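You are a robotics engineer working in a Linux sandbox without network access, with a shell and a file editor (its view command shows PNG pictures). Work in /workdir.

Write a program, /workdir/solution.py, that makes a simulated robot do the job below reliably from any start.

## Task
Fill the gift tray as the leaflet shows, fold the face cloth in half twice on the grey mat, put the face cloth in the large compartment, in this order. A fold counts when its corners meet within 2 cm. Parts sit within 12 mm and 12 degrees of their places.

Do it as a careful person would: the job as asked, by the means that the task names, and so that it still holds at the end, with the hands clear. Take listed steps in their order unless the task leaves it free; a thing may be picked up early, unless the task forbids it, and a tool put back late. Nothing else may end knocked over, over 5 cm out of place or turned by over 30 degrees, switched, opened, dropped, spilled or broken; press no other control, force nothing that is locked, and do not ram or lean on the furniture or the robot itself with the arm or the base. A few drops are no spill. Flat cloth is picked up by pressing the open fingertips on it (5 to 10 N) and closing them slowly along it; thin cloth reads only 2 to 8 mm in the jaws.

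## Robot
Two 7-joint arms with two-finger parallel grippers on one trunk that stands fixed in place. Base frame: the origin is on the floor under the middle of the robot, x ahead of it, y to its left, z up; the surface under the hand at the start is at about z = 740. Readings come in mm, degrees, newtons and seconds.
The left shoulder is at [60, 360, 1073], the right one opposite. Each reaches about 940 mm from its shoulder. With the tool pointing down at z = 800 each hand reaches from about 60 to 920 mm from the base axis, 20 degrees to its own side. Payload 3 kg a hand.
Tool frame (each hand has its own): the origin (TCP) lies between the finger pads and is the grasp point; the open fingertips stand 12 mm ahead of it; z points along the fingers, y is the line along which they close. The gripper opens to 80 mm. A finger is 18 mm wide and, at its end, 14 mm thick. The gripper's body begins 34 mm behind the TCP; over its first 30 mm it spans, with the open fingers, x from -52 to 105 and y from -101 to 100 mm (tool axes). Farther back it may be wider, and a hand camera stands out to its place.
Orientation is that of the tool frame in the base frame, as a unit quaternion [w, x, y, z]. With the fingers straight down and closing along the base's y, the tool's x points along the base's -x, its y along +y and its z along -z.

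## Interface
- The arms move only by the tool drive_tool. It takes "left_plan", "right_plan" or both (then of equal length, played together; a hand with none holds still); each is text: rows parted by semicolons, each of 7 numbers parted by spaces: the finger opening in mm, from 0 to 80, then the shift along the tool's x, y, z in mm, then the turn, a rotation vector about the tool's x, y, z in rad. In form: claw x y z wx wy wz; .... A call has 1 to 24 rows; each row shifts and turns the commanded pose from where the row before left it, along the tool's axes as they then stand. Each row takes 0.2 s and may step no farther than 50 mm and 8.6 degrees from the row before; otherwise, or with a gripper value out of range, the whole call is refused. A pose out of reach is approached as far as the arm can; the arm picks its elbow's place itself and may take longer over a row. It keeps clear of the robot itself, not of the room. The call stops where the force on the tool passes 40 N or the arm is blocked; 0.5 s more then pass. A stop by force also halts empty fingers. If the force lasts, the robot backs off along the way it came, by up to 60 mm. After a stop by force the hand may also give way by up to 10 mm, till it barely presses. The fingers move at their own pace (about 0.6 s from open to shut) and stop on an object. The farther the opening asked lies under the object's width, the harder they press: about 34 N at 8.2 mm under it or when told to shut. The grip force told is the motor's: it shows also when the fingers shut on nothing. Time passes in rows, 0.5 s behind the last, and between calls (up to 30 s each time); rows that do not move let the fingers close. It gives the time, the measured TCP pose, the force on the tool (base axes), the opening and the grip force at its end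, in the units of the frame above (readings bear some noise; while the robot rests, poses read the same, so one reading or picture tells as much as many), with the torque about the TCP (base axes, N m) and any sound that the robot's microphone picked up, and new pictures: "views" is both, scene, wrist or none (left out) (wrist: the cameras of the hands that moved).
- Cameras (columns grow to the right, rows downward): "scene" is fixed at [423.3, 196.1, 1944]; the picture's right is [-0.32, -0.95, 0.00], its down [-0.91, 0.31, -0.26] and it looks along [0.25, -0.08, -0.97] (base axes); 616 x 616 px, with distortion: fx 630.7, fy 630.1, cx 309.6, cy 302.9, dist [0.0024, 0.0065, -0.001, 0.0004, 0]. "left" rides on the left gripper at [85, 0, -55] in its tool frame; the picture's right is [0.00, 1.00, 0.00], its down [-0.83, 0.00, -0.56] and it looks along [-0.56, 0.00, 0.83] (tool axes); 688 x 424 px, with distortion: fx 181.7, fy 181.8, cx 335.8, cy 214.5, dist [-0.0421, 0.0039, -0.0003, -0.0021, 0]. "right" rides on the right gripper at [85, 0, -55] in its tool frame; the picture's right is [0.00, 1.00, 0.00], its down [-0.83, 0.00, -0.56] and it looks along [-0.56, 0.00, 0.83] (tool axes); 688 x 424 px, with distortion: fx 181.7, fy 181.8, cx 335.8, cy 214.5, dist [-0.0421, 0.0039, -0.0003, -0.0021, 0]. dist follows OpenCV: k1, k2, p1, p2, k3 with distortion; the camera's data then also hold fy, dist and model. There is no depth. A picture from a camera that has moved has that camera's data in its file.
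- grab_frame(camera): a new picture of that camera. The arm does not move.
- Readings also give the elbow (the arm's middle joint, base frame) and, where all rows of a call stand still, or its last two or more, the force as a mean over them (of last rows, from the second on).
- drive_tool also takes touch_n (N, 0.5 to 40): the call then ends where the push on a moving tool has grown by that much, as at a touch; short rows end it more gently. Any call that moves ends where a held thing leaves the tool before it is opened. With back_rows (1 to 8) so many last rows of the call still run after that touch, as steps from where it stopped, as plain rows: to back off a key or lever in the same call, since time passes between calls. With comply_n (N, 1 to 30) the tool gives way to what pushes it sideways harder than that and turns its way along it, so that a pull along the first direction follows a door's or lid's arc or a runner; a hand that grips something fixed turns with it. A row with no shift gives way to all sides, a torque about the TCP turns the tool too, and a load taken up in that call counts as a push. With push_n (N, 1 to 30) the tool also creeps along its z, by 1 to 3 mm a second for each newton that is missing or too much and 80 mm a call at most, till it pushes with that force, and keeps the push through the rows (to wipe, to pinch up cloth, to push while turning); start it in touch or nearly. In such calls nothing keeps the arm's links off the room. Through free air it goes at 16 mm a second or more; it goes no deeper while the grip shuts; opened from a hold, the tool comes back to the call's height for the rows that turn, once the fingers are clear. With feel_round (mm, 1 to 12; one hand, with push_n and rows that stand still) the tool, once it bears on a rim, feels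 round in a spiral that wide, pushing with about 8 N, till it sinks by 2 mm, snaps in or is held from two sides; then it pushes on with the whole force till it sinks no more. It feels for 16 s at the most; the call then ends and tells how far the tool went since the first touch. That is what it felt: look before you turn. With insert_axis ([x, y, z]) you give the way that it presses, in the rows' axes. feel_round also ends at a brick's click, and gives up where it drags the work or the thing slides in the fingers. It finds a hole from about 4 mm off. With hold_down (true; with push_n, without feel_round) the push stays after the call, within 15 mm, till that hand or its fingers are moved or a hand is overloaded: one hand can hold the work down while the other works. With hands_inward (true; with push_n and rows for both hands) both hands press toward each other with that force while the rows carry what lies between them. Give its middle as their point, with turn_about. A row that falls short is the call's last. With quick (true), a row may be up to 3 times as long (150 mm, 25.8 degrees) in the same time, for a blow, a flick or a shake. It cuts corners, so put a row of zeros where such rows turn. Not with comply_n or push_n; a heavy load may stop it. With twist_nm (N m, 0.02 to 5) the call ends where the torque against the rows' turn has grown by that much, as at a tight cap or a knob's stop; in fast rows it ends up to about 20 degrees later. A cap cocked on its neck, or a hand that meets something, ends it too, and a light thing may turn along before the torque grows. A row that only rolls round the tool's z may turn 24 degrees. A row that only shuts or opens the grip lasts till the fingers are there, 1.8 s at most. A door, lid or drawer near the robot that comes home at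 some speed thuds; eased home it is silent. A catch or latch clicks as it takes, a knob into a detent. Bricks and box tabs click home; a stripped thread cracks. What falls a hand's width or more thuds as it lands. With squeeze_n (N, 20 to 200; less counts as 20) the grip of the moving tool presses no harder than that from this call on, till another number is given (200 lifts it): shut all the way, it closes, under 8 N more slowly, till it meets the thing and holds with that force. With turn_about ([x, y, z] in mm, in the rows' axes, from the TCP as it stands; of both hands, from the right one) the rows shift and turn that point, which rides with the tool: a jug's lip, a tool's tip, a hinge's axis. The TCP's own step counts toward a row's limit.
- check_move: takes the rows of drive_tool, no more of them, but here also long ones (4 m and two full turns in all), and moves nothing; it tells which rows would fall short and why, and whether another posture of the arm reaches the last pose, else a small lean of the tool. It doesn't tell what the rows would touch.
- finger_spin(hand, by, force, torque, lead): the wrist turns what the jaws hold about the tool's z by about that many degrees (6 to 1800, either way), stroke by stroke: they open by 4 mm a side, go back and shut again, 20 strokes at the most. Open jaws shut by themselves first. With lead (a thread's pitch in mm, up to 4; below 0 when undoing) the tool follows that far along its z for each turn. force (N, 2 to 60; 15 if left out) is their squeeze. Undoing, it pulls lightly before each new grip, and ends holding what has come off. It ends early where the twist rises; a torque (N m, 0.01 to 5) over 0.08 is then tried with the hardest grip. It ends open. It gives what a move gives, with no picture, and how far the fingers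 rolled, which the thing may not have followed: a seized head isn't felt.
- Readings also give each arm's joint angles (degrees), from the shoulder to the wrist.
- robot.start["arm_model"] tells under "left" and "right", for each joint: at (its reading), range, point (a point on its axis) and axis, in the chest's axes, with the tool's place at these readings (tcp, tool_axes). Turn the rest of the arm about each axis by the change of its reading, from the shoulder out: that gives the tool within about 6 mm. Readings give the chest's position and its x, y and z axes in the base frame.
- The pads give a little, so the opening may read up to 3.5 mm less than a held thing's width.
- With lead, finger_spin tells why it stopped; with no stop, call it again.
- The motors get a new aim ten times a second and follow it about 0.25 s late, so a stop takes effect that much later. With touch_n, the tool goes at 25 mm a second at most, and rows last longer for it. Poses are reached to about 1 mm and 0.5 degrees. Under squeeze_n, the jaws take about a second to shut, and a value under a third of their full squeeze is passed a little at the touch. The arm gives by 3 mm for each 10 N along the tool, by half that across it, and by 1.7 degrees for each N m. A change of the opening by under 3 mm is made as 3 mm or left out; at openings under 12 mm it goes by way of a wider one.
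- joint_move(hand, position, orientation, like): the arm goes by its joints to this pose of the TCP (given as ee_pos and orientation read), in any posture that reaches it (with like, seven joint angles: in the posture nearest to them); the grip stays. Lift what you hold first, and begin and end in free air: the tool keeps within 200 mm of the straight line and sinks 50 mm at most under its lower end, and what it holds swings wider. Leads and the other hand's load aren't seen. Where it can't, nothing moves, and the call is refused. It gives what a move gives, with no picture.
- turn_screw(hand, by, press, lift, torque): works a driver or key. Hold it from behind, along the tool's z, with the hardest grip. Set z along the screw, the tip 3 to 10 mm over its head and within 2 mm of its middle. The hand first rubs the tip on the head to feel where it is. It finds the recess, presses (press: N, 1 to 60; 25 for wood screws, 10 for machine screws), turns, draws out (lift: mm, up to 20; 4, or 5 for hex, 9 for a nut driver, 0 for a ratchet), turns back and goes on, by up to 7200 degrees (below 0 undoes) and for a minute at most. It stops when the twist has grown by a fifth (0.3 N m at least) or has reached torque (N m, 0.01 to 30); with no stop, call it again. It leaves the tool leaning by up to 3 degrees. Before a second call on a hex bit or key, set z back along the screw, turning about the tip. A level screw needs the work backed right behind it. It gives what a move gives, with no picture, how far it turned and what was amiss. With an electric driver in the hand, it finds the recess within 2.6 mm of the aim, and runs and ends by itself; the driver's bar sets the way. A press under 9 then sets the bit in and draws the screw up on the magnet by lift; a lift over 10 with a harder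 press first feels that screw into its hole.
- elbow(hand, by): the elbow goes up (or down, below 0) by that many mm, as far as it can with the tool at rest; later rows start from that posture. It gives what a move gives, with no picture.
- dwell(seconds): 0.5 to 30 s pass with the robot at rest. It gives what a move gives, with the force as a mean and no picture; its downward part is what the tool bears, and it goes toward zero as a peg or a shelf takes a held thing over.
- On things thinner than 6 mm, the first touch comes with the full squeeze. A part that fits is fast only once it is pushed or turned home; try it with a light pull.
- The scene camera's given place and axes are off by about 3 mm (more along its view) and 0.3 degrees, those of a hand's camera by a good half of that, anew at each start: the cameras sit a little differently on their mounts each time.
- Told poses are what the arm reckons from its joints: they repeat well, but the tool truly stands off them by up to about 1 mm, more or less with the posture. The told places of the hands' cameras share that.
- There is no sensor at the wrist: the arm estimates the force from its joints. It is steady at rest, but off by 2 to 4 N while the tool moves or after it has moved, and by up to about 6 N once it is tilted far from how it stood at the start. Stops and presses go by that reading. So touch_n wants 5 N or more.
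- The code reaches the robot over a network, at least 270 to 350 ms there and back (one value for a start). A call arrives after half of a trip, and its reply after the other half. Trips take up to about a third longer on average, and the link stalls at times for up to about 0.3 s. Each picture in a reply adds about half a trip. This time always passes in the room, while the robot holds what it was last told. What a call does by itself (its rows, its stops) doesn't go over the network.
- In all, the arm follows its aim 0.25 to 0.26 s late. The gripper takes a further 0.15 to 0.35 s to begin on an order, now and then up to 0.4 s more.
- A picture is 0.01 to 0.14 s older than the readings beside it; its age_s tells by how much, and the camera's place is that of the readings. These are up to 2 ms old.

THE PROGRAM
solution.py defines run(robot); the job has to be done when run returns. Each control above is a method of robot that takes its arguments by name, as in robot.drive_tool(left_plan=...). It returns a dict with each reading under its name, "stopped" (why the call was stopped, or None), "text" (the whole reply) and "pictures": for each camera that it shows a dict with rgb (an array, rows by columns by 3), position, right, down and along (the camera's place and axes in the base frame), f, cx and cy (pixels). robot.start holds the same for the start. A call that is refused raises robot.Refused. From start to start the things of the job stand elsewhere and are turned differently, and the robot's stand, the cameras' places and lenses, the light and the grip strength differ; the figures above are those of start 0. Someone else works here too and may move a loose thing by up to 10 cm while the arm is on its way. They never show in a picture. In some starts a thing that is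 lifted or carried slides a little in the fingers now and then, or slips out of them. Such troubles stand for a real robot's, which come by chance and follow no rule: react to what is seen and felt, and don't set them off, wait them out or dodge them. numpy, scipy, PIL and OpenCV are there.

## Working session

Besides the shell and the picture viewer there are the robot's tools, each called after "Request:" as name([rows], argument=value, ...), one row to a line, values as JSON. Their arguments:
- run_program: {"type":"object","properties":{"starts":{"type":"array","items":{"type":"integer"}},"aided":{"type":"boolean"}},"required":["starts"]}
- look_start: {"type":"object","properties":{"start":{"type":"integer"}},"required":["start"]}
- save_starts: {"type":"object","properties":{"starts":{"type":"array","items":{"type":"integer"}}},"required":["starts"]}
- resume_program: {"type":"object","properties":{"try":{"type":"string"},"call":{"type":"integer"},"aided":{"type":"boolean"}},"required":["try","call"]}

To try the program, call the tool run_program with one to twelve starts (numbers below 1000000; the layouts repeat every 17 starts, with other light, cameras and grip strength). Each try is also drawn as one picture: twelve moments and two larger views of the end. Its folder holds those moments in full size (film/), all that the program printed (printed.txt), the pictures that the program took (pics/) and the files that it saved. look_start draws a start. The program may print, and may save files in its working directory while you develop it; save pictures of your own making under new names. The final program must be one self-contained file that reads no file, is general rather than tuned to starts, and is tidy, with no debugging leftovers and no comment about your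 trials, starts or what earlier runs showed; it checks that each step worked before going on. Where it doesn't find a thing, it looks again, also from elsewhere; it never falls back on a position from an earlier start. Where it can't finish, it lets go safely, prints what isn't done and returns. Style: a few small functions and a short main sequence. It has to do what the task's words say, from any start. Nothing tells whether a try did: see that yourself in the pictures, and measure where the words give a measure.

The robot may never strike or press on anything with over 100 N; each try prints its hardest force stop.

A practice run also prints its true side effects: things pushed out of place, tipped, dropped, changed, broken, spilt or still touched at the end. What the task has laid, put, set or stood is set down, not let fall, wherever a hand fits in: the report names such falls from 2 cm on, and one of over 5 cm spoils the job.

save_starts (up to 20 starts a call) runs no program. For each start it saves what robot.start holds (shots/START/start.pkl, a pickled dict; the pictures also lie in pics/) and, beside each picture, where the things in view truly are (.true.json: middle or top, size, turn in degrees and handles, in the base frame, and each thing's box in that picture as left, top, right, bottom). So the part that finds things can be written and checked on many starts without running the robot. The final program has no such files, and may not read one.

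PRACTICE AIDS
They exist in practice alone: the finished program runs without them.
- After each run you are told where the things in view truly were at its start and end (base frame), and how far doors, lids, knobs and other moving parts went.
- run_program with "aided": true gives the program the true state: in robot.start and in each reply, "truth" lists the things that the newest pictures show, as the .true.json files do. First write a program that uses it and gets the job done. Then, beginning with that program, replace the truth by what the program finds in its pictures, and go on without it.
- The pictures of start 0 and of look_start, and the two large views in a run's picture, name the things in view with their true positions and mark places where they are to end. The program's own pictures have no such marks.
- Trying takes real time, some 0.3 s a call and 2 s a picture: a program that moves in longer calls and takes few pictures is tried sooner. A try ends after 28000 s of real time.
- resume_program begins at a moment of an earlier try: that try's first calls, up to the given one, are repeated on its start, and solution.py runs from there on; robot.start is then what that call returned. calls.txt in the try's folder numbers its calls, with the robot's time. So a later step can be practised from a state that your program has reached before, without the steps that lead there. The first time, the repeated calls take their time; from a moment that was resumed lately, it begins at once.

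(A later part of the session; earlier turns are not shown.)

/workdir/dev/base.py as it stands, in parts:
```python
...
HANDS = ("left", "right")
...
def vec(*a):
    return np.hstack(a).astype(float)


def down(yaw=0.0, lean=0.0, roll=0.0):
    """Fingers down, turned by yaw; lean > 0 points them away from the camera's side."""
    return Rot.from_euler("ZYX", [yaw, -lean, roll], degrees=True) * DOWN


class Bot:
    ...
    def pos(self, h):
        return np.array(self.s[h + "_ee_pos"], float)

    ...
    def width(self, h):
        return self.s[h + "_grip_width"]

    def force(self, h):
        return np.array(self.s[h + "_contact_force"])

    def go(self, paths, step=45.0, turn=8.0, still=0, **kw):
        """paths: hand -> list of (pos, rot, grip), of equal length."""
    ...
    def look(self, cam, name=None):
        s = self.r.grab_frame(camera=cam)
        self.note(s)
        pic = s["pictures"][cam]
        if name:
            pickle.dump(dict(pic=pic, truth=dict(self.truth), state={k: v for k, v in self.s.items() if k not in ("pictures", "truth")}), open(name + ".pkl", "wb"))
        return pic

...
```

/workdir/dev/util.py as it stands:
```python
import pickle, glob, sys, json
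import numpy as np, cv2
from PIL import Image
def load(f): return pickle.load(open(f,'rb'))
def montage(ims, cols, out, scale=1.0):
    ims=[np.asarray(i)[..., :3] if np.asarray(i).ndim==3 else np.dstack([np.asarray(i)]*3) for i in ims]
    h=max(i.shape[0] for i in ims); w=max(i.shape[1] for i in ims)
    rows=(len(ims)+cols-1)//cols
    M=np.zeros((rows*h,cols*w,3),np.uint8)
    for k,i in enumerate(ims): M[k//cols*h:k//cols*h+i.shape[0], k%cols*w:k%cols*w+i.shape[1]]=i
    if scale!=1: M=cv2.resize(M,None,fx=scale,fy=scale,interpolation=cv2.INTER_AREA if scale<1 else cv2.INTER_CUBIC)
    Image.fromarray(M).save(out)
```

View /tmp/a.png

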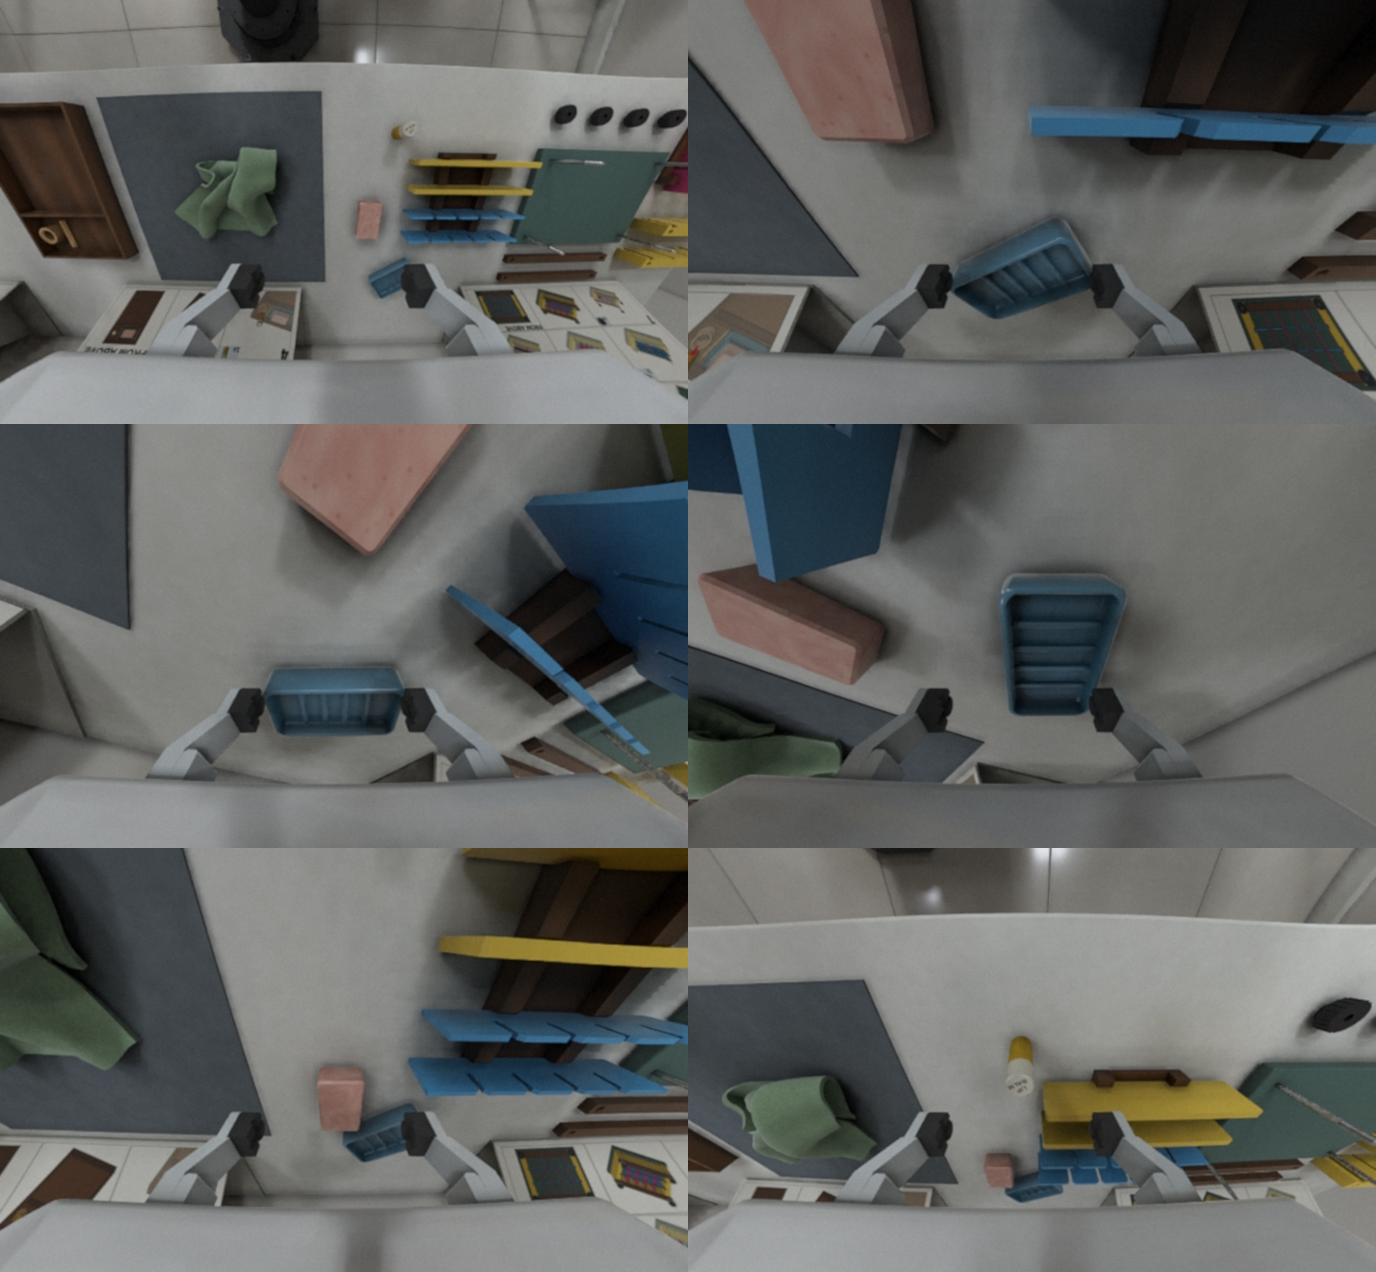

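View /tmp/b.png

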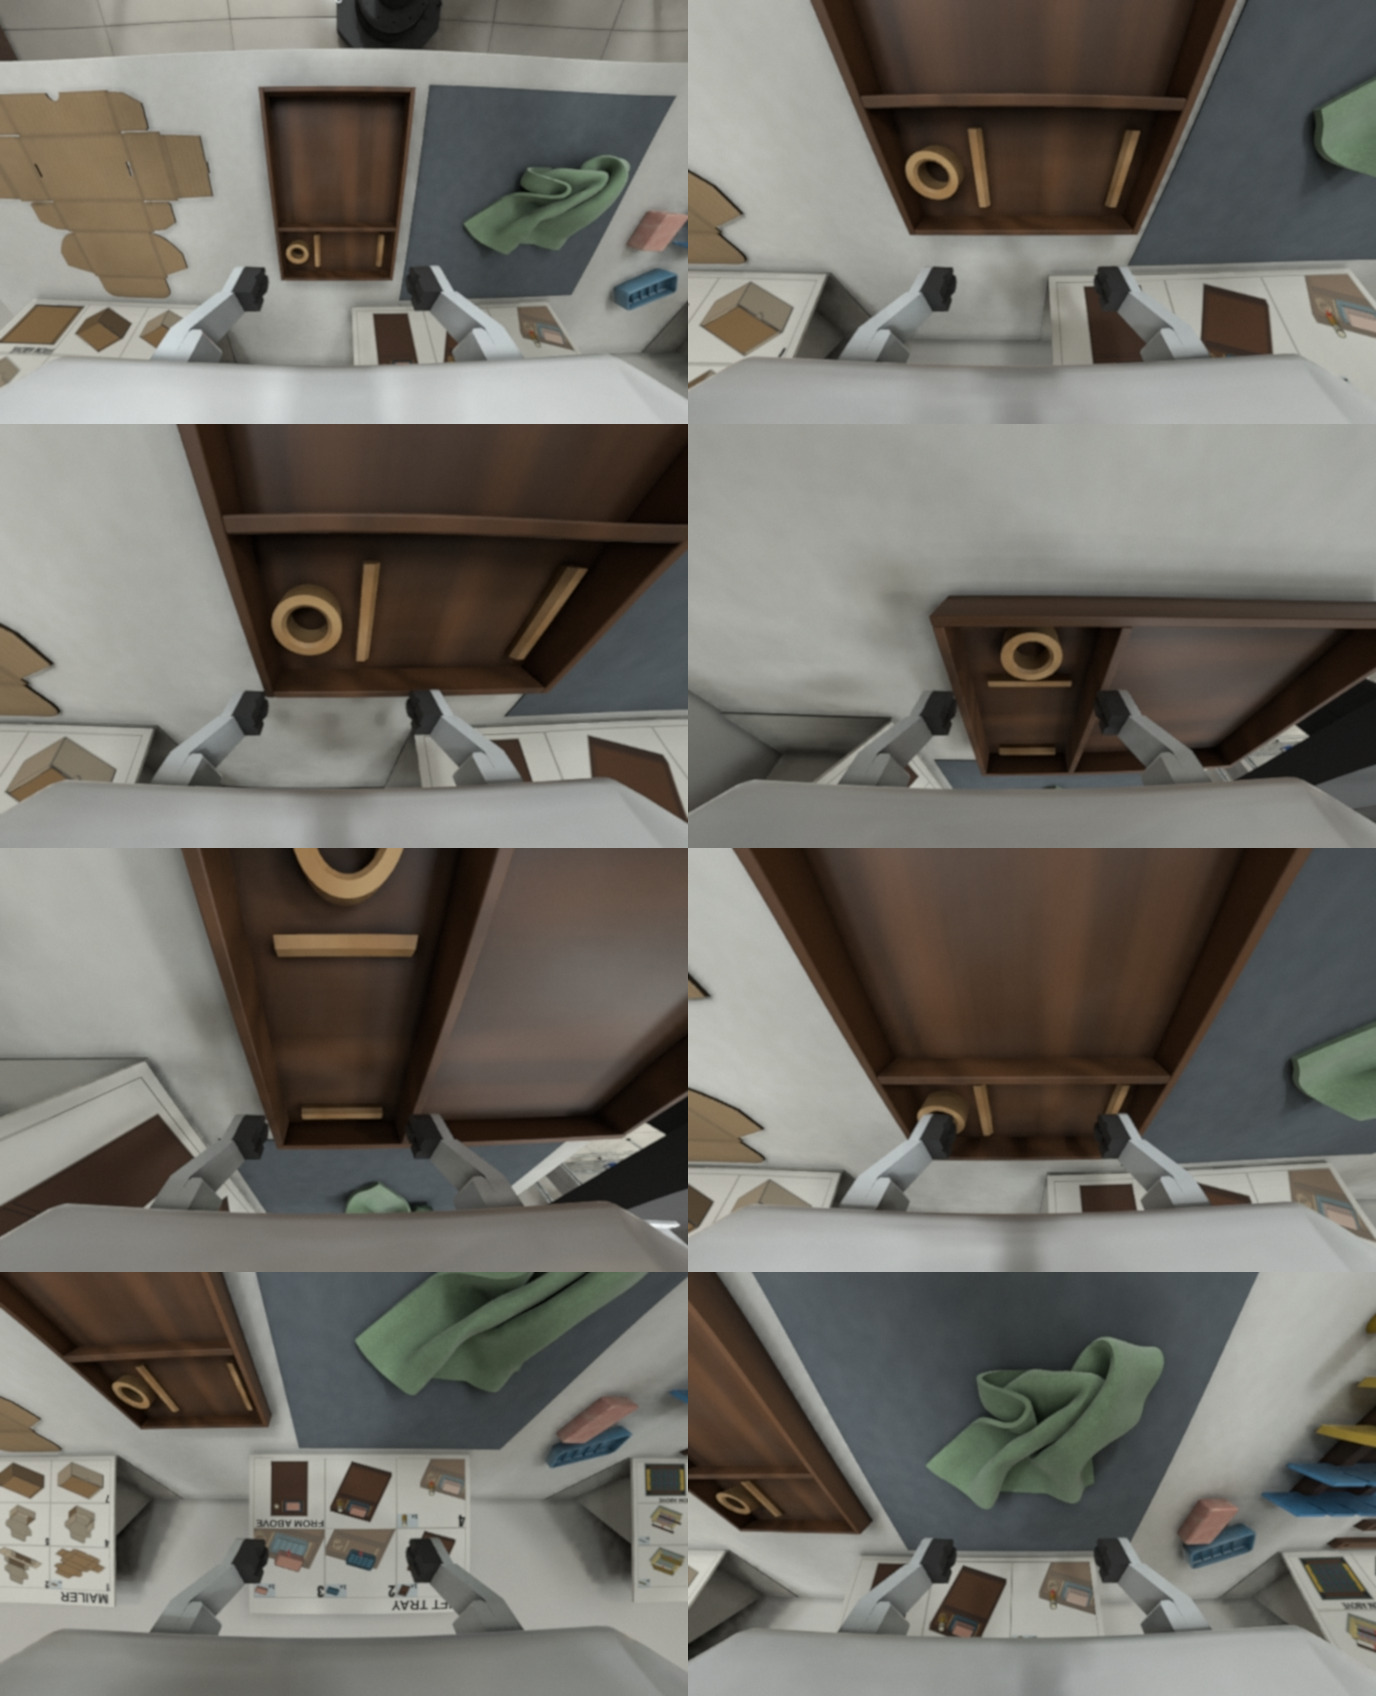

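```bash
cd /workdir; cat > dev/e2.py <<'EOF'
def cl(b, tag):
    c = b.truth["face cloth"]
    print(tag, "t=%.1f" % b.s["clock"], "real %.0f" % (time.time() - T0), c["own_corners"], c["lies_open"], c["top_z"])
    for h in HANDS: print("     ", h, b.pos(h), b.force(h), b.width(h), b.s[h + "_finger_force"])

def run(robot):
    global T0
    T0 = time.time()
    b = Bot(robot)
    T = b.truth
    mat = np.array(T["grey mat"]["top"])
    C = np.array(T["face cloth"]["own_corners"]); mid = np.array(T["face cloth"]["centre"])
    R = {"left": down(-90), "right": down(90)}
    P = {}
    for h, c in (("left", C[3]), ("right", C[2])):
        d = (mid - c)[:2]; P[h] = c[:2] + 18 * d / np.linalg.norm(d)
    b.go({h: [(vec(P[h], 900), R[h], 40), (vec(P[h], 772), R[h], 40)] for h in HANDS})
    cl(b, "above")
    b.go({h: [(vec(P[h], 758), R[h], 40)] for h in HANDS}, step=5)
    cl(b, "near")
    b.go({h: [(None, None, 40)] for h in HANDS}, push_n=7, still=4, views="wrist")
    print(b.s["text"][:300])
    cl(b, "pressed")
    b.go({h: [(None, None, g) for g in (35, 30, 25, 20, 15, 10, 5, 0)] for h in HANDS}, push_n=7, still=2, views="both")
    cl(b, "closed")
    b.go({h: [(vec(P[h], 800), R[h])] for h in HANDS}, step=15, views="both")
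    cl(b, "lift")
    S = {"left": 1, "right": -1}
    b.go({h: [(vec(mat[0], mat[1] + S[h] * 110, 1080), R[h])] for h in HANDS}, step=25, views="scene")
    cl(b, "up")
    for w in (120, 125, 130, 135):
        b.go({h: [(vec(mat[0], mat[1] + S[h] * w, 1080), R[h])] for h in HANDS}, step=5, still=3)
        cl(b, "w%d" % w)
    b.look("scene")
    b.go({h: [(vec(mat[0] + 130, mat[1] + S[h] * 130, 1060), R[h]), (vec(mat[0] + 100, mat[1] + S[h] * 130, 990), R[h]), (vec(mat[0] - 100, mat[1] + S[h] * 130, 800), R[h]), (vec(mat[0] - 135, mat[1] + S[h] * 130, 762), R[h])] for h in HANDS}, step=20, views="scene")
    cl(b, "laid")
    b.go({h: [(None, None, 40)] for h in HANDS}, still=2)
    b.go({h: [(b.pos(h) + vec(-10, 0, 50), R[h]), (vec(mat[0] - 30, mat[1] + S[h] * 200, 980), down(0, -15), 80)] for h in HANDS}, views="both")
    cl(b, "free")
EOF
cat dev/base.py dev/e2.py > solution.py
```

```text
(no output)
```

Request:
run_program(starts=[12], aided=true)

```text
start 12: the program ran to its end; ended at 46 s after 15 calls; force stops 0; side effects: none; picture: runs/003_start12/film.png
truly, at the start (base frame, mm): soap dish middle [659.0, 259.0, 752.0], turned 106.0 degrees; gift soap middle [486.0, 356.0, 752.0], turned -130.0 degrees; lip balm stick middle [572.0, 267.0, 770.0], turned -71.0 degrees; face cloth middle [694.0, -43.0, 762.0], its own corners [[699.0, 24.0, 748.0], [638.0, -45.0, 745.0], [725.0, -183.0, 745.0], [754.0, 28.0, 746.0]], 35% lying open; grey mat top [655.0, -10.0, 742.0], turned -90.0 degrees; large compartment top [578.0, -325.0, 746.0], turned -90.0 degrees; side wall middle [577.0, 432.0, 768.0], turned -90.0 degrees; side wall middle [622.0, 432.0, 768.0], turned -90.0 degrees; gift tray middle [625.0, -325.0,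 754.0], turned -90.0 degrees; long divider middle [667.0, 432.0, 768.0], turned -90.0 degrees; long divider middle [712.0, 432.0, 768.0], turned -90.0 degrees; board holder middle [645.0, 432.0, 749.0], turned -90.0 degrees
truly, at the end (base frame, mm): soap dish middle [659.0, 259.0, 752.0], turned 106.0 degrees; gift soap middle [486.0, 356.0, 752.0], turned -130.0 degrees; lip balm stick middle [572.0, 267.0, 770.0], turned -71.0 degrees; face cloth middle [604.0, -20.0, 747.0], its own corners [[753.0, 93.0, 745.0], [704.0, -145.0, 750.0], [551.0, -111.0, 752.0], [488.0, 118.0, 754.0]], 88% lying open; grey mat top [655.0, -10.0, 742.0], turned -90.0 degrees; large compartment top [578.0, -325.0, 746.0], turned -90.0 degrees; gift tray middle [625.0, -325.0, 754.0], turned -90.0 degrees; side wall middle [622.0, 432.0, 768.0], turned -90.0 degrees; long divider middle [667.0, 432.0, 768.0], turned -90.0 degrees; side wall middle [577.0, 432.0, 768.0], turned -90.0 degrees; long divider middle [712.0, 432.0, 768.0], turned -90.0 degrees; board holder middle [645.0, 432.0, 749.0], turned -90.0 degrees; gift tray leaflet middle [949.0, -85.0, 873.0], turned -90.0 degrees; brown mailer left inner wall middle [580.0, -554.0, 741.0], turned to -0.0 degrees (shut 90.0, open 0.0); brown mailer left wall top middle [580.0, -585.0, 741.0], turned to -0.0 degrees (shut 90.0, open 0.0)
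truly, parts that move: brown mailer left inner wall turns from 90 (shut) to 0 (open) degrees: -0 at the start, -0 to -0 on the way, -0 at the end; brown mailer left wall top turns from 90 (shut) to 0 (open) degrees: -0 at the start, -0 to -0 on the way, -0 at the end
17.5, 66.7, 15.3, 61.2, -17.4, 54.3, -55
pressed t=8.3 real 26 [[699.0, 24.0, 748.0], [638.0, -45.0, 745.0], [725.0, -183.0, 745.0], [751.0, 27.0, 748.0]] 0.35 795.0
      left [742.5  14.  757. ] [-1.5  1.9  6.3] 39.2 0.0
      right [ 721.3 -164.7  756.5] [-1.5 -1.9  6.7] 39.7 0.0
closed t=16.7 real 67 [[699.0, 24.0, 748.0], [638.0, -45.0, 745.0], [723.0, -184.0, 750.0], [742.0, 28.0, 749.0]] 0.33 795.0
      left [743.7  14.2 757.5] [ 1.8 -2.   6.9] 4.9 6.6
      right [ 722.6 -164.6  756.6] [4.4 0.3 7.2] 4.2 38.6
lift t=19.0 real 79 [[699.0, 24.0, 748.0], [638.0, -45.0, 745.0], [720.0, -184.0, 788.0], [741.0, 28.0, 788.0]] 0.34 797.0
      left [741.   14.2 794. ] [ 1.8 -0.8  0. ] 2.5 39.2
      right [ 719.3 -165.   795.4] [0.5 1.  2.3] 4.2 39.2
up t=23.0 real 97 [[715.0, 92.0, 832.0], [633.0, -144.0, 857.0], [656.0, -140.0, 1074.0], [655.0, 114.0, 1074.0]] 0.16 1077.0
      left [ 655.1  100.  1080.2] [ 1.6 -0.8 -1.2] 2.5 38.7
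      right [ 655.8 -120.9 1081.1] [0.7 0.4 1.3] 4.2 39.2
w120 t=25.2 real 105 [[687.0, 104.0, 826.0], [621.0, -135.0, 855.0], [655.0, -147.0, 1072.0], [654.0, 121.0, 1074.0]] 0.15 1076.0
      left [ 654.7  107.5 1080.1] [-0.1 -4.7 -2.4] 2.5 39.5
      right [ 654.7 -127.9 1079.5] [-0.4  3.8  0.1] 4.2 38.5
w125 t=27.1 real 112 [[687.0, 99.0, 827.0], [627.0, -138.0, 859.0], [654.0, -151.0, 1074.0], [654.0, 126.0, 1074.0]] 0.15 1077.0
      left [ 653.9  111.8 1081. ] [  2.9 -11.6  -0.5] 2.5 39.3
      right [ 654.3 -132.3 1080.6] [0.4 9.6 0.7] 4.1 39.2
w130 t=28.9 real 119 [[676.0, 99.0, 826.0], [621.0, -140.0, 859.0], [655.0, -148.0, 1066.0], [654.0, 131.0, 1074.0]] 0.14 1077.0
      left [ 654.4  117.5 1080.4] [  0.7 -16.3   0.3] 2.5 38.4
      right [ 654.4 -137.3 1079.6] [ 0.4 16.9  2.9] 4.1 39.2
w135 t=30.8 real 126 [[668.0, 94.0, 826.0], [624.0, -148.0, 863.0], [654.0, -149.0, 1065.0], [654.0, 134.0, 1074.0]] 0.13 1077.0
      left [ 653.8  120.6 1080.2] [  0.3 -25.9  -1.2] 2.5 39.2
      right [ 654.  -140.5 1080.7] [ 1.4 23.9  1.2] 4.1 38.8
laid t=38.6 real 167 [[754.0, 93.0, 745.0], [706.0, -143.0, 750.0], [523.0, -151.0, 749.0], [521.0, 137.0, 759.0]] 0.81 778.0
      left [520.8 122.8 765.1] [  1.6 -34.    2.3] 2.5 39.2
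      right [ 522.2 -143.9  765.2] [ 0.8 30.9  4.9] 4.1 39.2
free t=45.8 real 191 [[753.0, 93.0, 745.0], [704.0, -145.0, 750.0], [551.0, -111.0, 752.0], [488.0, 118.0, 754.0]] 0.88 777.0
      left [625.4 211.4 973.7] [ 0.3 -1.7 -1.3] 80.0 0.1
      right [ 626.6 -223.7  975.9] [0.4 0.3 0.4] 80.0 0.0
```

```bash
cd /workdir; head -c 1100 runs/003_start12/printed.txt; ls runs/003_start12/pics/*.png | xargs -n1 basename | tr '\n' ' '; cat > dev/mont.py <<'EOF'
import sys; sys.path.insert(0,'/workdir/dev')
from util import *
run=glob.glob('/workdir/runs/%s*'%sys.argv[1])[0]; cols=int(sys.argv[2]); sc=float(sys.argv[3])
fs=[]
for pat in sys.argv[4:]: fs+=sorted(glob.glob(run+'/pics/'+pat+'.png'))
print([f.split('/')[-1][:-4] for f in fs])
montage([Image.open(f).convert('RGB') for f in fs],cols,'/tmp/a.png',sc)
EOF
python3 dev/mont.py 003 3 0.8 '00[1-9]_scene' '01*_scene'
```

```text
above t=3.9 real 5 [[699.0, 24.0, 748.0], [638.0, -45.0, 745.0], [725.0, -183.0, 745.0], [754.0, 28.0, 746.0]] 0.35 798.0
      left [742.8  14.4 772.4] [ 0.2 -0.9  0. ] 40.6 0.0
      right [ 721.3 -166.2  771.9] [-0.6 -2.2  1.2] 40.0 0.0
near t=6.5 real 15 [[699.0, 24.0, 748.0], [638.0, -45.0, 745.0], [725.0, -183.0, 745.0], [751.0, 27.0, 749.0]] 0.35 795.0
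      left [742.4  13.9 758.2] [-0.1 -1.6  1.3] 39.4 0.2
      right [ 721.  -164.8  758.5] [ 1.7 -1.5  1.1] 40.0 0.0
clock: 8.3
left_ee_pos: [742.5, 14.0, 757.0]
left_orientation: [-0.001, 0.707, 0.707, 0.0]
left_contact_force: [-1.5, 1.9, 6.3]
left_mean force: [-1.5, 0.88, 5.3]
left_torque: [0.01, 0.15, 0.14]
left_grip_width: 39.2
left_finger_force: 0.0
left_joint angles: [17.5, 66.7, 15.3, 61.2, -17.4, 54.3, -55
pressed t=8.3 real 26 [[699.0, 24.0, 748.0], [638.0, -45.0, 745.0], [725.0, -183.0, 745.0], [751.0, 27.0, 748.0]] 0.35 795.0
      left [742.5  14.  757. ] [-1.5  1.9  6.3] 39.2 0.0
      right [ 721.3 -164.7  756.5] [-1.5 -1.9  6.7] 39.7 0.0
closed t=16.7 real 67 [[699.0, 24.0, 748.0], [638.0, -45.0, 745.0], [723.0, 000_left.png 000_right.png 000_scene.png 004_left.png 004_right.png 005_left.png 005_right.png 005_scene.png 006_left.png 006_right.png 006_scene.png 007_scene.png 013_scene.png 014_scene.png 015_scene.png 017_left.png 017_right.png 017_scene.png ['005_scene', '006_scene', '007_scene', '013_scene', '014_scene', '015_scene', '017_scene']
```

View /tmp/a.png

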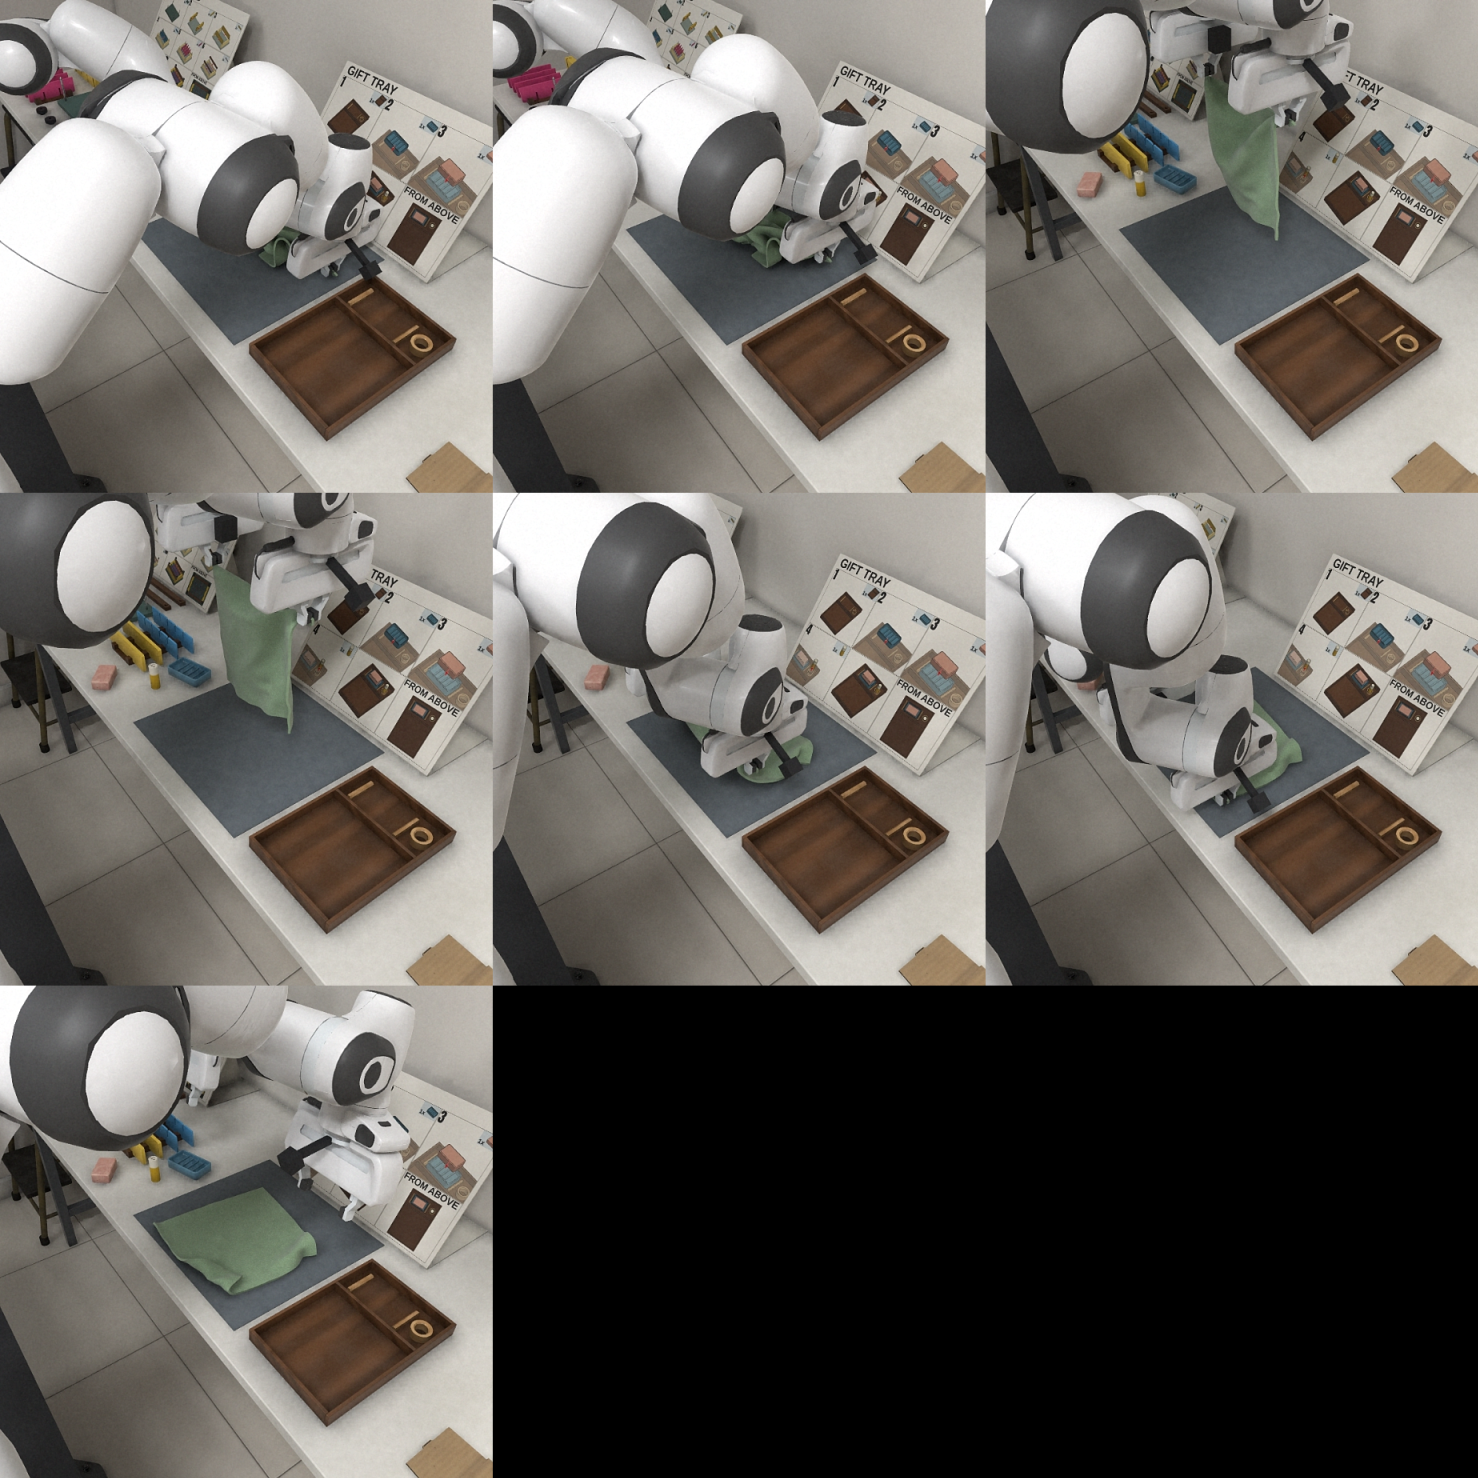

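```bash
cd /workdir; python3 dev/mont.py 003 2 1 '004_[lr]*' '006_[lr]*' '017_[lr]*'; cat runs/003_start12/calls.txt
```

```text
['004_left', '004_right', '006_left', '006_right', '017_left', '017_right']
1 3.9 s drive_tool
2 6.5 s drive_tool
3 8.3 s drive_tool
4 16.7 s drive_tool
5 19.0 s drive_tool
6 23.0 s drive_tool
7 25.2 s drive_tool
8 27.1 s drive_tool
9 28.9 s drive_tool
10 30.8 s drive_tool
11 31.1 s grab_frame
12 36.9 s drive_tool
13 38.6 s drive_tool
14 42.1 s drive_tool
15 45.8 s drive_tool
```

View /tmp/a.png

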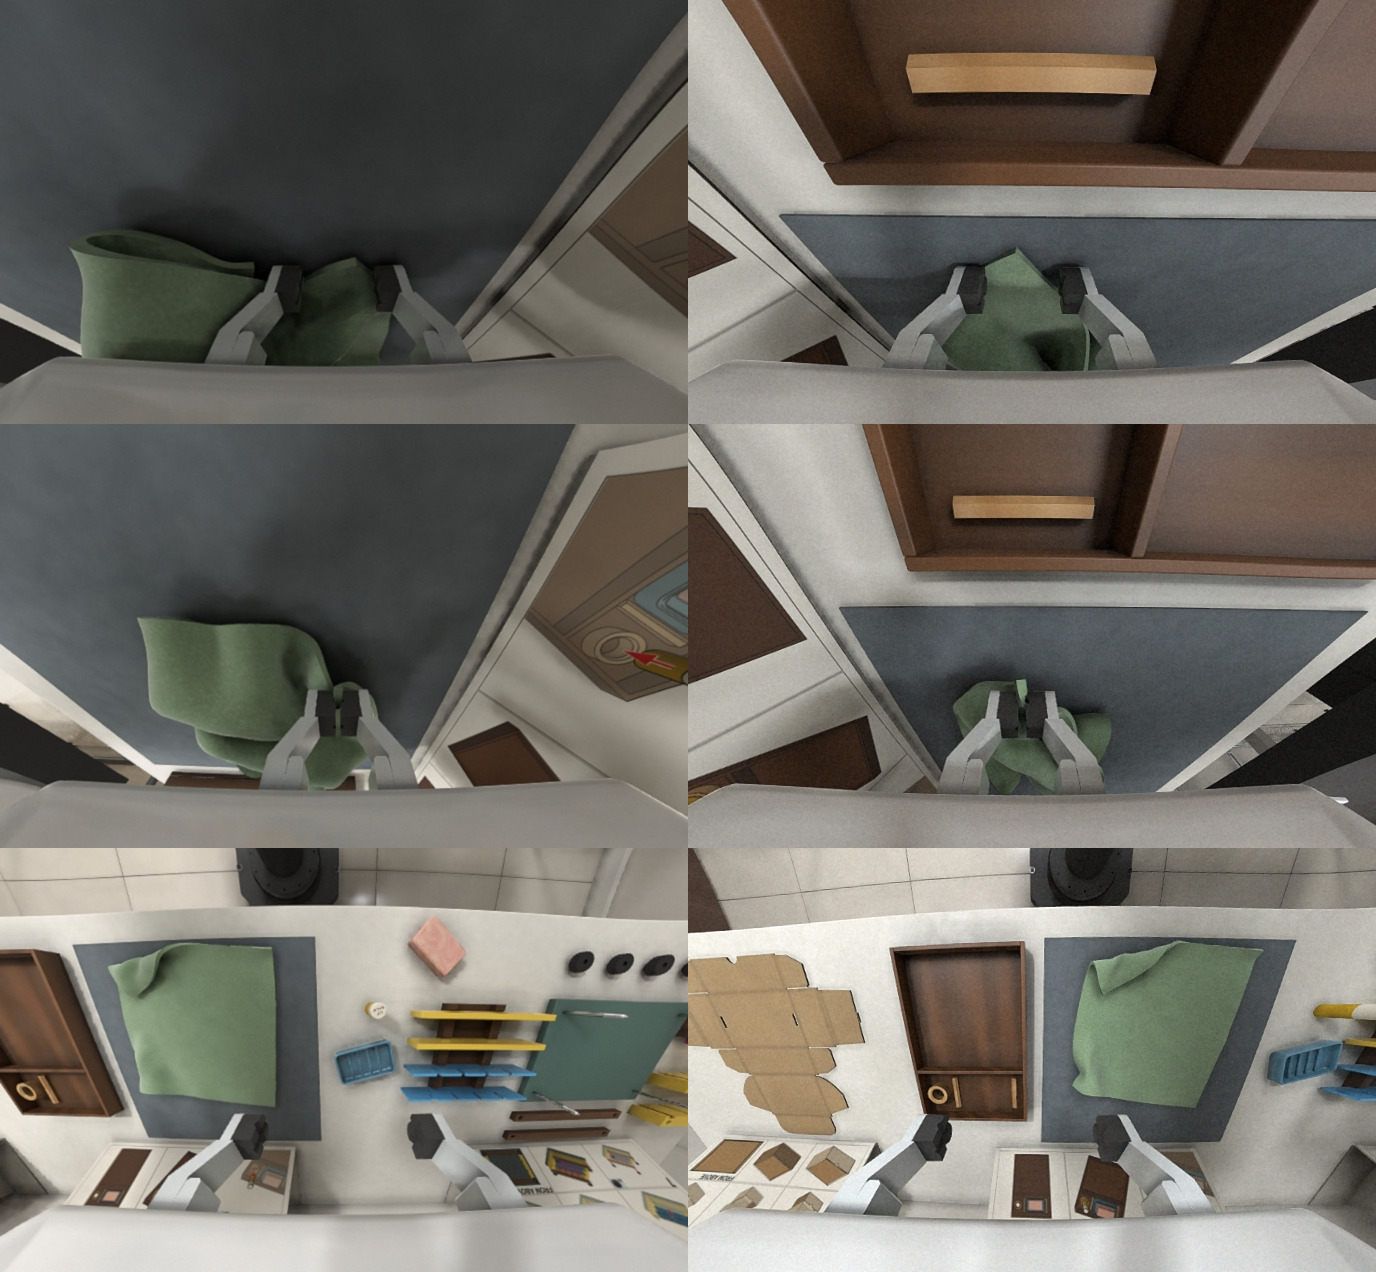

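```bash
cd /workdir; cat >> dev/base.py <<'EOF'

T0 = time.time()
SIDE = {"left": 1, "right": -1}
def cl(b, tag, hands=HANDS):
    c = b.truth.get("face cloth", {})
    print(tag, "t=%.1f" % b.s["clock"], "real %.0f" % (time.time() - T0), np.array(c.get("own_corners", [])).astype(int).tolist(), c.get("lies_open"), c.get("top_z"), "|", *["%s %s F%s w%.1f" % (h[0], b.pos(h).round().astype(int), b.force(h).round().astype(int), b.width(h)) for h in hands])

EOF
cat > dev/e3.py <<'EOF'
def run(robot):
    b = Bot(robot)
    mat = vec(655, -10, 742)
    R = {"left": down(-90), "right": down(90)}
    cl(b, "start")
    W = 107
    def both(*pts, **kw):
        b.go({h: [(vec(mat[0] + x, mat[1] + SIDE[h] * W, z), R[h]) for x, z in pts] for h in HANDS}, **kw)
    both((-280, 1060), (-280, 830), views="scene")
    cl(b, "front")
    both((-200, 790), (30, 775), (65, 762), step=25, views="wrist")
    cl(b, "laid")
    b.go({h: [(None, None, 40), (b.pos(h) + vec(0, SIDE[h] * 15, 15)), (b.pos(h) + vec(0, SIDE[h] * 25, 60)), (vec(mat[0] - 30, mat[1] + SIDE[h] * 150, 930), down(0, -15), 80)] for h in HANDS}, views="wrist")
    cl(b, "free")
EOF
cat dev/base.py dev/e3.py > solution.py
```

```text
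(no output)
```

Request:
resume_program(try="003_start12", call=6, aided=true)

```text
start 12: the program crashed; ended at 31 s after 2 calls; force stops 0; side effects: face cloth is still touched; picture: runs/004_start12/film.png
truly, at the start (base frame, mm): soap dish middle [659.0, 259.0, 752.0], turned 106.0 degrees; gift soap middle [486.0, 356.0, 752.0], turned -130.0 degrees; lip balm stick middle [572.0, 267.0, 770.0], turned -71.0 degrees; face cloth middle [694.0, -43.0, 762.0], its own corners [[699.0, 24.0, 748.0], [638.0, -45.0, 745.0], [725.0, -183.0, 745.0], [754.0, 28.0, 746.0]], 35% lying open; grey mat top [655.0, -10.0, 742.0], turned -90.0 degrees; large compartment top [578.0, -325.0, 746.0], turned -90.0 degrees; side wall middle [577.0, 432.0, 768.0], turned -90.0 degrees; side wall middle [622.0, 432.0, 768.0], turned -90.0 degrees; gift tray middle [625.0, -325.0, 754.0], turned -90.0 degrees; long divider middle [667.0, 432.0, 768.0], turned -90.0 degrees; long divider middle [712.0, 432.0, 768.0], turned -90.0 degrees; board holder middle [645.0, 432.0, 749.0], turned -90.0 degrees
truly, at the end (base frame, mm): face cloth middle [607.0, -5.0, 747.0], its own corners [[479.0, 126.0, 745.0], [503.0, -138.0, 745.0], [721.0, -136.0, 756.0], [720.0, 109.0, 757.0]], 81% lying open; large compartment top [578.0, -325.0, 746.0], turned -90.0 degrees; gift tray middle [625.0, -325.0, 754.0], turned -90.0 degrees; gift tray leaflet middle [949.0, -85.0, 873.0], turned -90.0 degrees
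truly, parts that move: brown mailer left inner wall turns from 90 (shut) to 0 (open) degrees: -0 at the start, -0 to -0 on the way, -0 at the end; brown mailer left wall top turns from 90 (shut) to 0 (open) degrees: -0 at the start, -0 to -0 on the way, -0 at the end
start t=23.0 real 82 [[715, 92, 832], [633, -144, 857], [656, -140, 1074], [655, 114, 1074]] 0.16 1077.0 | l [ 655  100 1080] F[ 2 -1 -1] w2.5 r [ 656 -121 1081] F[1 0 1] w4.2
front t=26.8 real 97 [[432, 96, 581], [358, -139, 605], [376, -136, 822], [374, 110, 824]] 0.17 826.0 | l [374  97 830] F[ 1 -2 -1] w2.5 r [ 375 -116  829] F[ 0 -2  2] w4.1
laid t=30.9 real 118 [[480, 126, 745], [503, -138, 745], [721, -136, 756], [721, 109, 757]] 0.81 765.0 | l [721  96 763] F[-1 -1  1] w2.5 r [ 720 -117  763] F[-1  0  1] w4.1
Traceback (most recent call last):
  File "solution.py", line 113, in run
    b.go({h: [(None, None, 40), (b.pos(h) + vec(0, SIDE[h] * 15, 15)), (b.pos(h) + vec(0, SIDE[h] * 25, 60)), (vec(mat[0] - 30, mat[1] + SIDE[h] * 150, 930), down(0, -15), 80)] for h in HANDS}, views="wrist")
    ~~~~^^^^^^^^^^^^^^^^^^^^^^^^^^^^^^^^^^^^^^^^^^^^^^^^^^^^^^^^^^^^^^^^^^^^^^^^^^^^^^^^^^^^^^^^^^^^^^^^^^^^^^^^^^^^^^^^^^^^^^^^^^^^^^^^^^^^^^^^^^^^^^^^^^^^^^^^^^^^^^^^^^^^^^^^^^^^^^^^^^^^^^^^^^^^^^^^^^^^^^^^
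  File "solution.py", line 57, in go
    n = max(max(np.linalg.norm(to[h][0] - now[h][0]) / step,
  File "solution.py", line 58, in <genexpr>
    np.degrees((now[h][1].inv() * to[h][1]).magnitude()) / turn) for h in paths)
                ~~~~~~~~~~~~~~~~^~~~~~~~~~
TypeError: Argument 'other' has incorrect type (expected scipy.spatial.transform._rotation.Rotation, got numpy.float64)
```

```bash
cd /workdir; cat > dev/e3.py <<'EOF'
def run(robot):
    b = Bot(robot)
    mat = vec(655, -10, 742)
    R = {"left": down(-90), "right": down(90)}
    cl(b, "start")
    W = 107
    def both(*pts, **kw):
        b.go({h: [(vec(mat[0] + x, mat[1] + SIDE[h] * W, z), R[h]) for x, z in pts] for h in HANDS}, **kw)
    both((-280, 1060), (-280, 830))
    cl(b, "front")
    both((-200, 790), (40, 775), (80, 762), step=25, views="wrist")
    cl(b, "laid")
    b.go({h: [(None, None, 30), (b.pos(h) + vec(35, SIDE[h] * 10, 3),), (b.pos(h) + vec(35, SIDE[h] * 25, 60),), (vec(mat[0] - 30, mat[1] + SIDE[h] * 100, 900), None, 80)] for h in HANDS}, views="wrist")
    cl(b, "free")
    C = np.array(b.truth["face cloth"]["own_corners"])
    src = {"left": C[0], "right": C[1]}; dst = {"left": C[3], "right": C[2]}
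    P = {h: src[h][:2] + vec(12, -SIDE[h] * 15) for h in HANDS}
    Q = {h: dst[h][:2] + vec(-22, -SIDE[h] * 15) for h in HANDS}
    b.go({h: [(vec(P[h], 790), R[h], 34), (vec(P[h], 765),), (vec(P[h], 759),)] for h in HANDS})
    cl(b, "near")
    b.go({h: [(None, None, 34), (None, None, 34), (None, None, 34), (None, None, 0)] for h in HANDS}, push_n=7, views="wrist")
    cl(b, "closed")
    def arc(h):
        out = []
        for a in np.linspace(0, np.pi, 15)[1:]:
            out.append((vec(P[h] + (Q[h] - P[h]) * (1 - np.cos(a)) / 2, 757 + 8 * a / np.pi + 95 * np.sin(a)),))
        return out
    b.go({h: arc(h) for h in HANDS}, views="wrist")
    cl(b, "folded")
    b.go({h: [(None, None, 30)] for h in HANDS}, views="wrist")
    cl(b, "open")
    b.go({h: [(b.pos(h) + vec(35, 0, 3),), (b.pos(h) + vec(35, 0, 60),), (vec(mat[0] - 30, mat[1] + SIDE[h] * 100, 900), None, 80)] for h in HANDS}, views="wrist")
    cl(b, "free")
EOF
cat dev/base.py dev/e3.py > solution.py
```

```text
(no output)
```

Request:
resume_program(try="003_start12", call=6, aided=true)

```text
start 12: the program ran to its end; ended at 55 s after 8 calls; force stops 0; side effects: none; picture: runs/005_start12/film.png
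truly, at the start (base frame, mm): soap dish middle [659.0, 259.0, 752.0], turned 106.0 degrees; gift soap middle [486.0, 356.0, 752.0], turned -130.0 degrees; lip balm stick middle [572.0, 267.0, 770.0], turned -71.0 degrees; face cloth middle [694.0, -43.0, 762.0], its own corners [[699.0, 24.0, 748.0], [638.0, -45.0, 745.0], [725.0, -183.0, 745.0], [754.0, 28.0, 746.0]], 35% lying open; grey mat top [655.0, -10.0, 742.0], turned -90.0 degrees; large compartment top [578.0, -325.0, 746.0], turned -90.0 degrees; side wall middle [577.0, 432.0, 768.0], turned -90.0 degrees; side wall middle [622.0, 432.0, 768.0], turned -90.0 degrees; gift tray middle [625.0, -325.0, 754.0], turned -90.0 degrees; long divider middle [667.0, 432.0, 768.0], turned -90.0 degrees; long divider middle [712.0, 432.0, 768.0], turned -90.0 degrees; board holder middle [645.0, 432.0, 749.0], turned -90.0 degrees
truly, at the end (base frame, mm): soap dish middle [659.0, 259.0, 752.0], turned 106.0 degrees; gift soap middle [486.0, 356.0, 752.0], turned -130.0 degrees; lip balm stick middle [572.0, 267.0, 770.0], turned -71.0 degrees; face cloth middle [691.0, -7.0, 753.0], its own corners [[776.0, 96.0, 752.0], [782.0, -105.0, 755.0], [759.0, -119.0, 745.0], [748.0, 109.0, 745.0]], 45% lying open; grey mat top [655.0, -10.0, 742.0], turned -90.0 degrees; large compartment top [578.0, -325.0, 746.0], turned -90.0 degrees; gift tray middle [625.0, -325.0, 754.0], turned -90.0 degrees; gift tray leaflet middle [949.0, -85.0, 873.0], turned -90.0 degrees; side wall middle [622.0, 432.0, 768.0], turned -90.0 degrees; long divider middle [667.0, 432.0, 768.0], turned -90.0 degrees; side wall middle [577.0, 432.0, 768.0], turned -90.0 degrees; board holder middle [645.0, 432.0, 749.0], turned -90.0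 degrees; long divider middle [712.0, 432.0, 768.0], turned -90.0 degrees
truly, parts that move: brown mailer left inner wall turns from 90 (shut) to 0 (open) degrees: -0 at the start, -0 to -0 on the way, -0 at the end
start t=23.0 real 15 [[715, 92, 832], [633, -144, 857], [656, -140, 1074], [655, 114, 1074]] 0.16 1077.0 | l [ 655  100 1080] F[ 2 -1 -1] w2.5 r [ 656 -121 1081] F[1 0 1] w4.2
front t=26.7 real 28 [[431, 97, 581], [357, -138, 604], [376, -136, 822], [374, 110, 824]] 0.17 827.0 | l [375  96 830] F[ 1 -2 -1] w2.5 r [ 375 -116  829] F[ 0 -1  2] w4.1
laid t=30.7 real 45 [[494, 126, 745], [518, -138, 745], [736, -136, 757], [735, 109, 756]] 0.81 765.0 | l [736  96 762] F[ 0  0 -1] w2.5 r [ 735 -117  764] F[0 0 2] w4.1
free t=35.0 real 58 [[494, 126, 745], [518, -138, 745], [759, -121, 749], [751, 105, 746]] 0.83 767.0 | l [626  91 900] F[ 0 -1 -1] w80.0 r [ 626 -110  898] F[ 1 -1  2] w80.0
near t=38.1 real 63 [[493, 126, 745], [518, -138, 745], [759, -121, 749], [751, 105, 746]] 0.83 767.0 | l [505 110 759] F[ 0 -2  0] w33.8 r [ 529 -124  760] F[3 0 2] w34.6
closed t=44.6 real 89 [[506, 124, 745], [528, -139, 746], [755, -127, 753], [750, 107, 745]] 0.81 770.0 | l [508 110 757] F[ 3 -1  7] w5.6 r [ 529 -123  757] F[1 0 7] w5.0
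folded t=48.5 real 107 [[725, 104, 750], [736, -121, 753], [760, -121, 745], [748, 109, 745]] 0.39 796.0 | l [727  90 762] F[-1  0  2] w5.4 r [ 736 -106  765] F[-1 -1  6] w5.0
open t=51.2 real 120 [[740, 103, 763], [747, -114, 773], [755, -118, 748], [748, 109, 745]] 0.43 783.0 | l [728  91 761] F[ 1 -1  2] w30.1 r [ 737 -106  766] F[ 2 -1  3] w29.9
free t=54.5 real 131 [[776, 96, 752], [782, -105, 755], [759, -119, 745], [748, 109, 745]] 0.45 786.0 | l [624  89 899] F[-1  0  0] w80.0 r [ 625 -111  895] F[1 0 0] w79.6
```

```bash
cd /workdir; cat runs/005_start12/calls.txt | tr '\n' ';'; python3 dev/mont.py 005 3 0.8 '00[7-9]_right' '01*_right' '01*_left'
```

```text
1 3.9 s drive_tool;2 6.5 s drive_tool;3 8.3 s drive_tool;4 16.7 s drive_tool;5 19.0 s drive_tool;6 23.0 s drive_tool;7 26.7 s drive_tool;8 30.7 s drive_tool;9 35.0 s drive_tool;10 38.1 s drive_tool;11 44.6 s drive_tool;12 48.5 s drive_tool;13 51.2 s drive_tool;14 54.5 s drive_tool;['012_right', '014_right', '017_right', '019_right', '012_left', '014_left', '017_left', '019_left']
```

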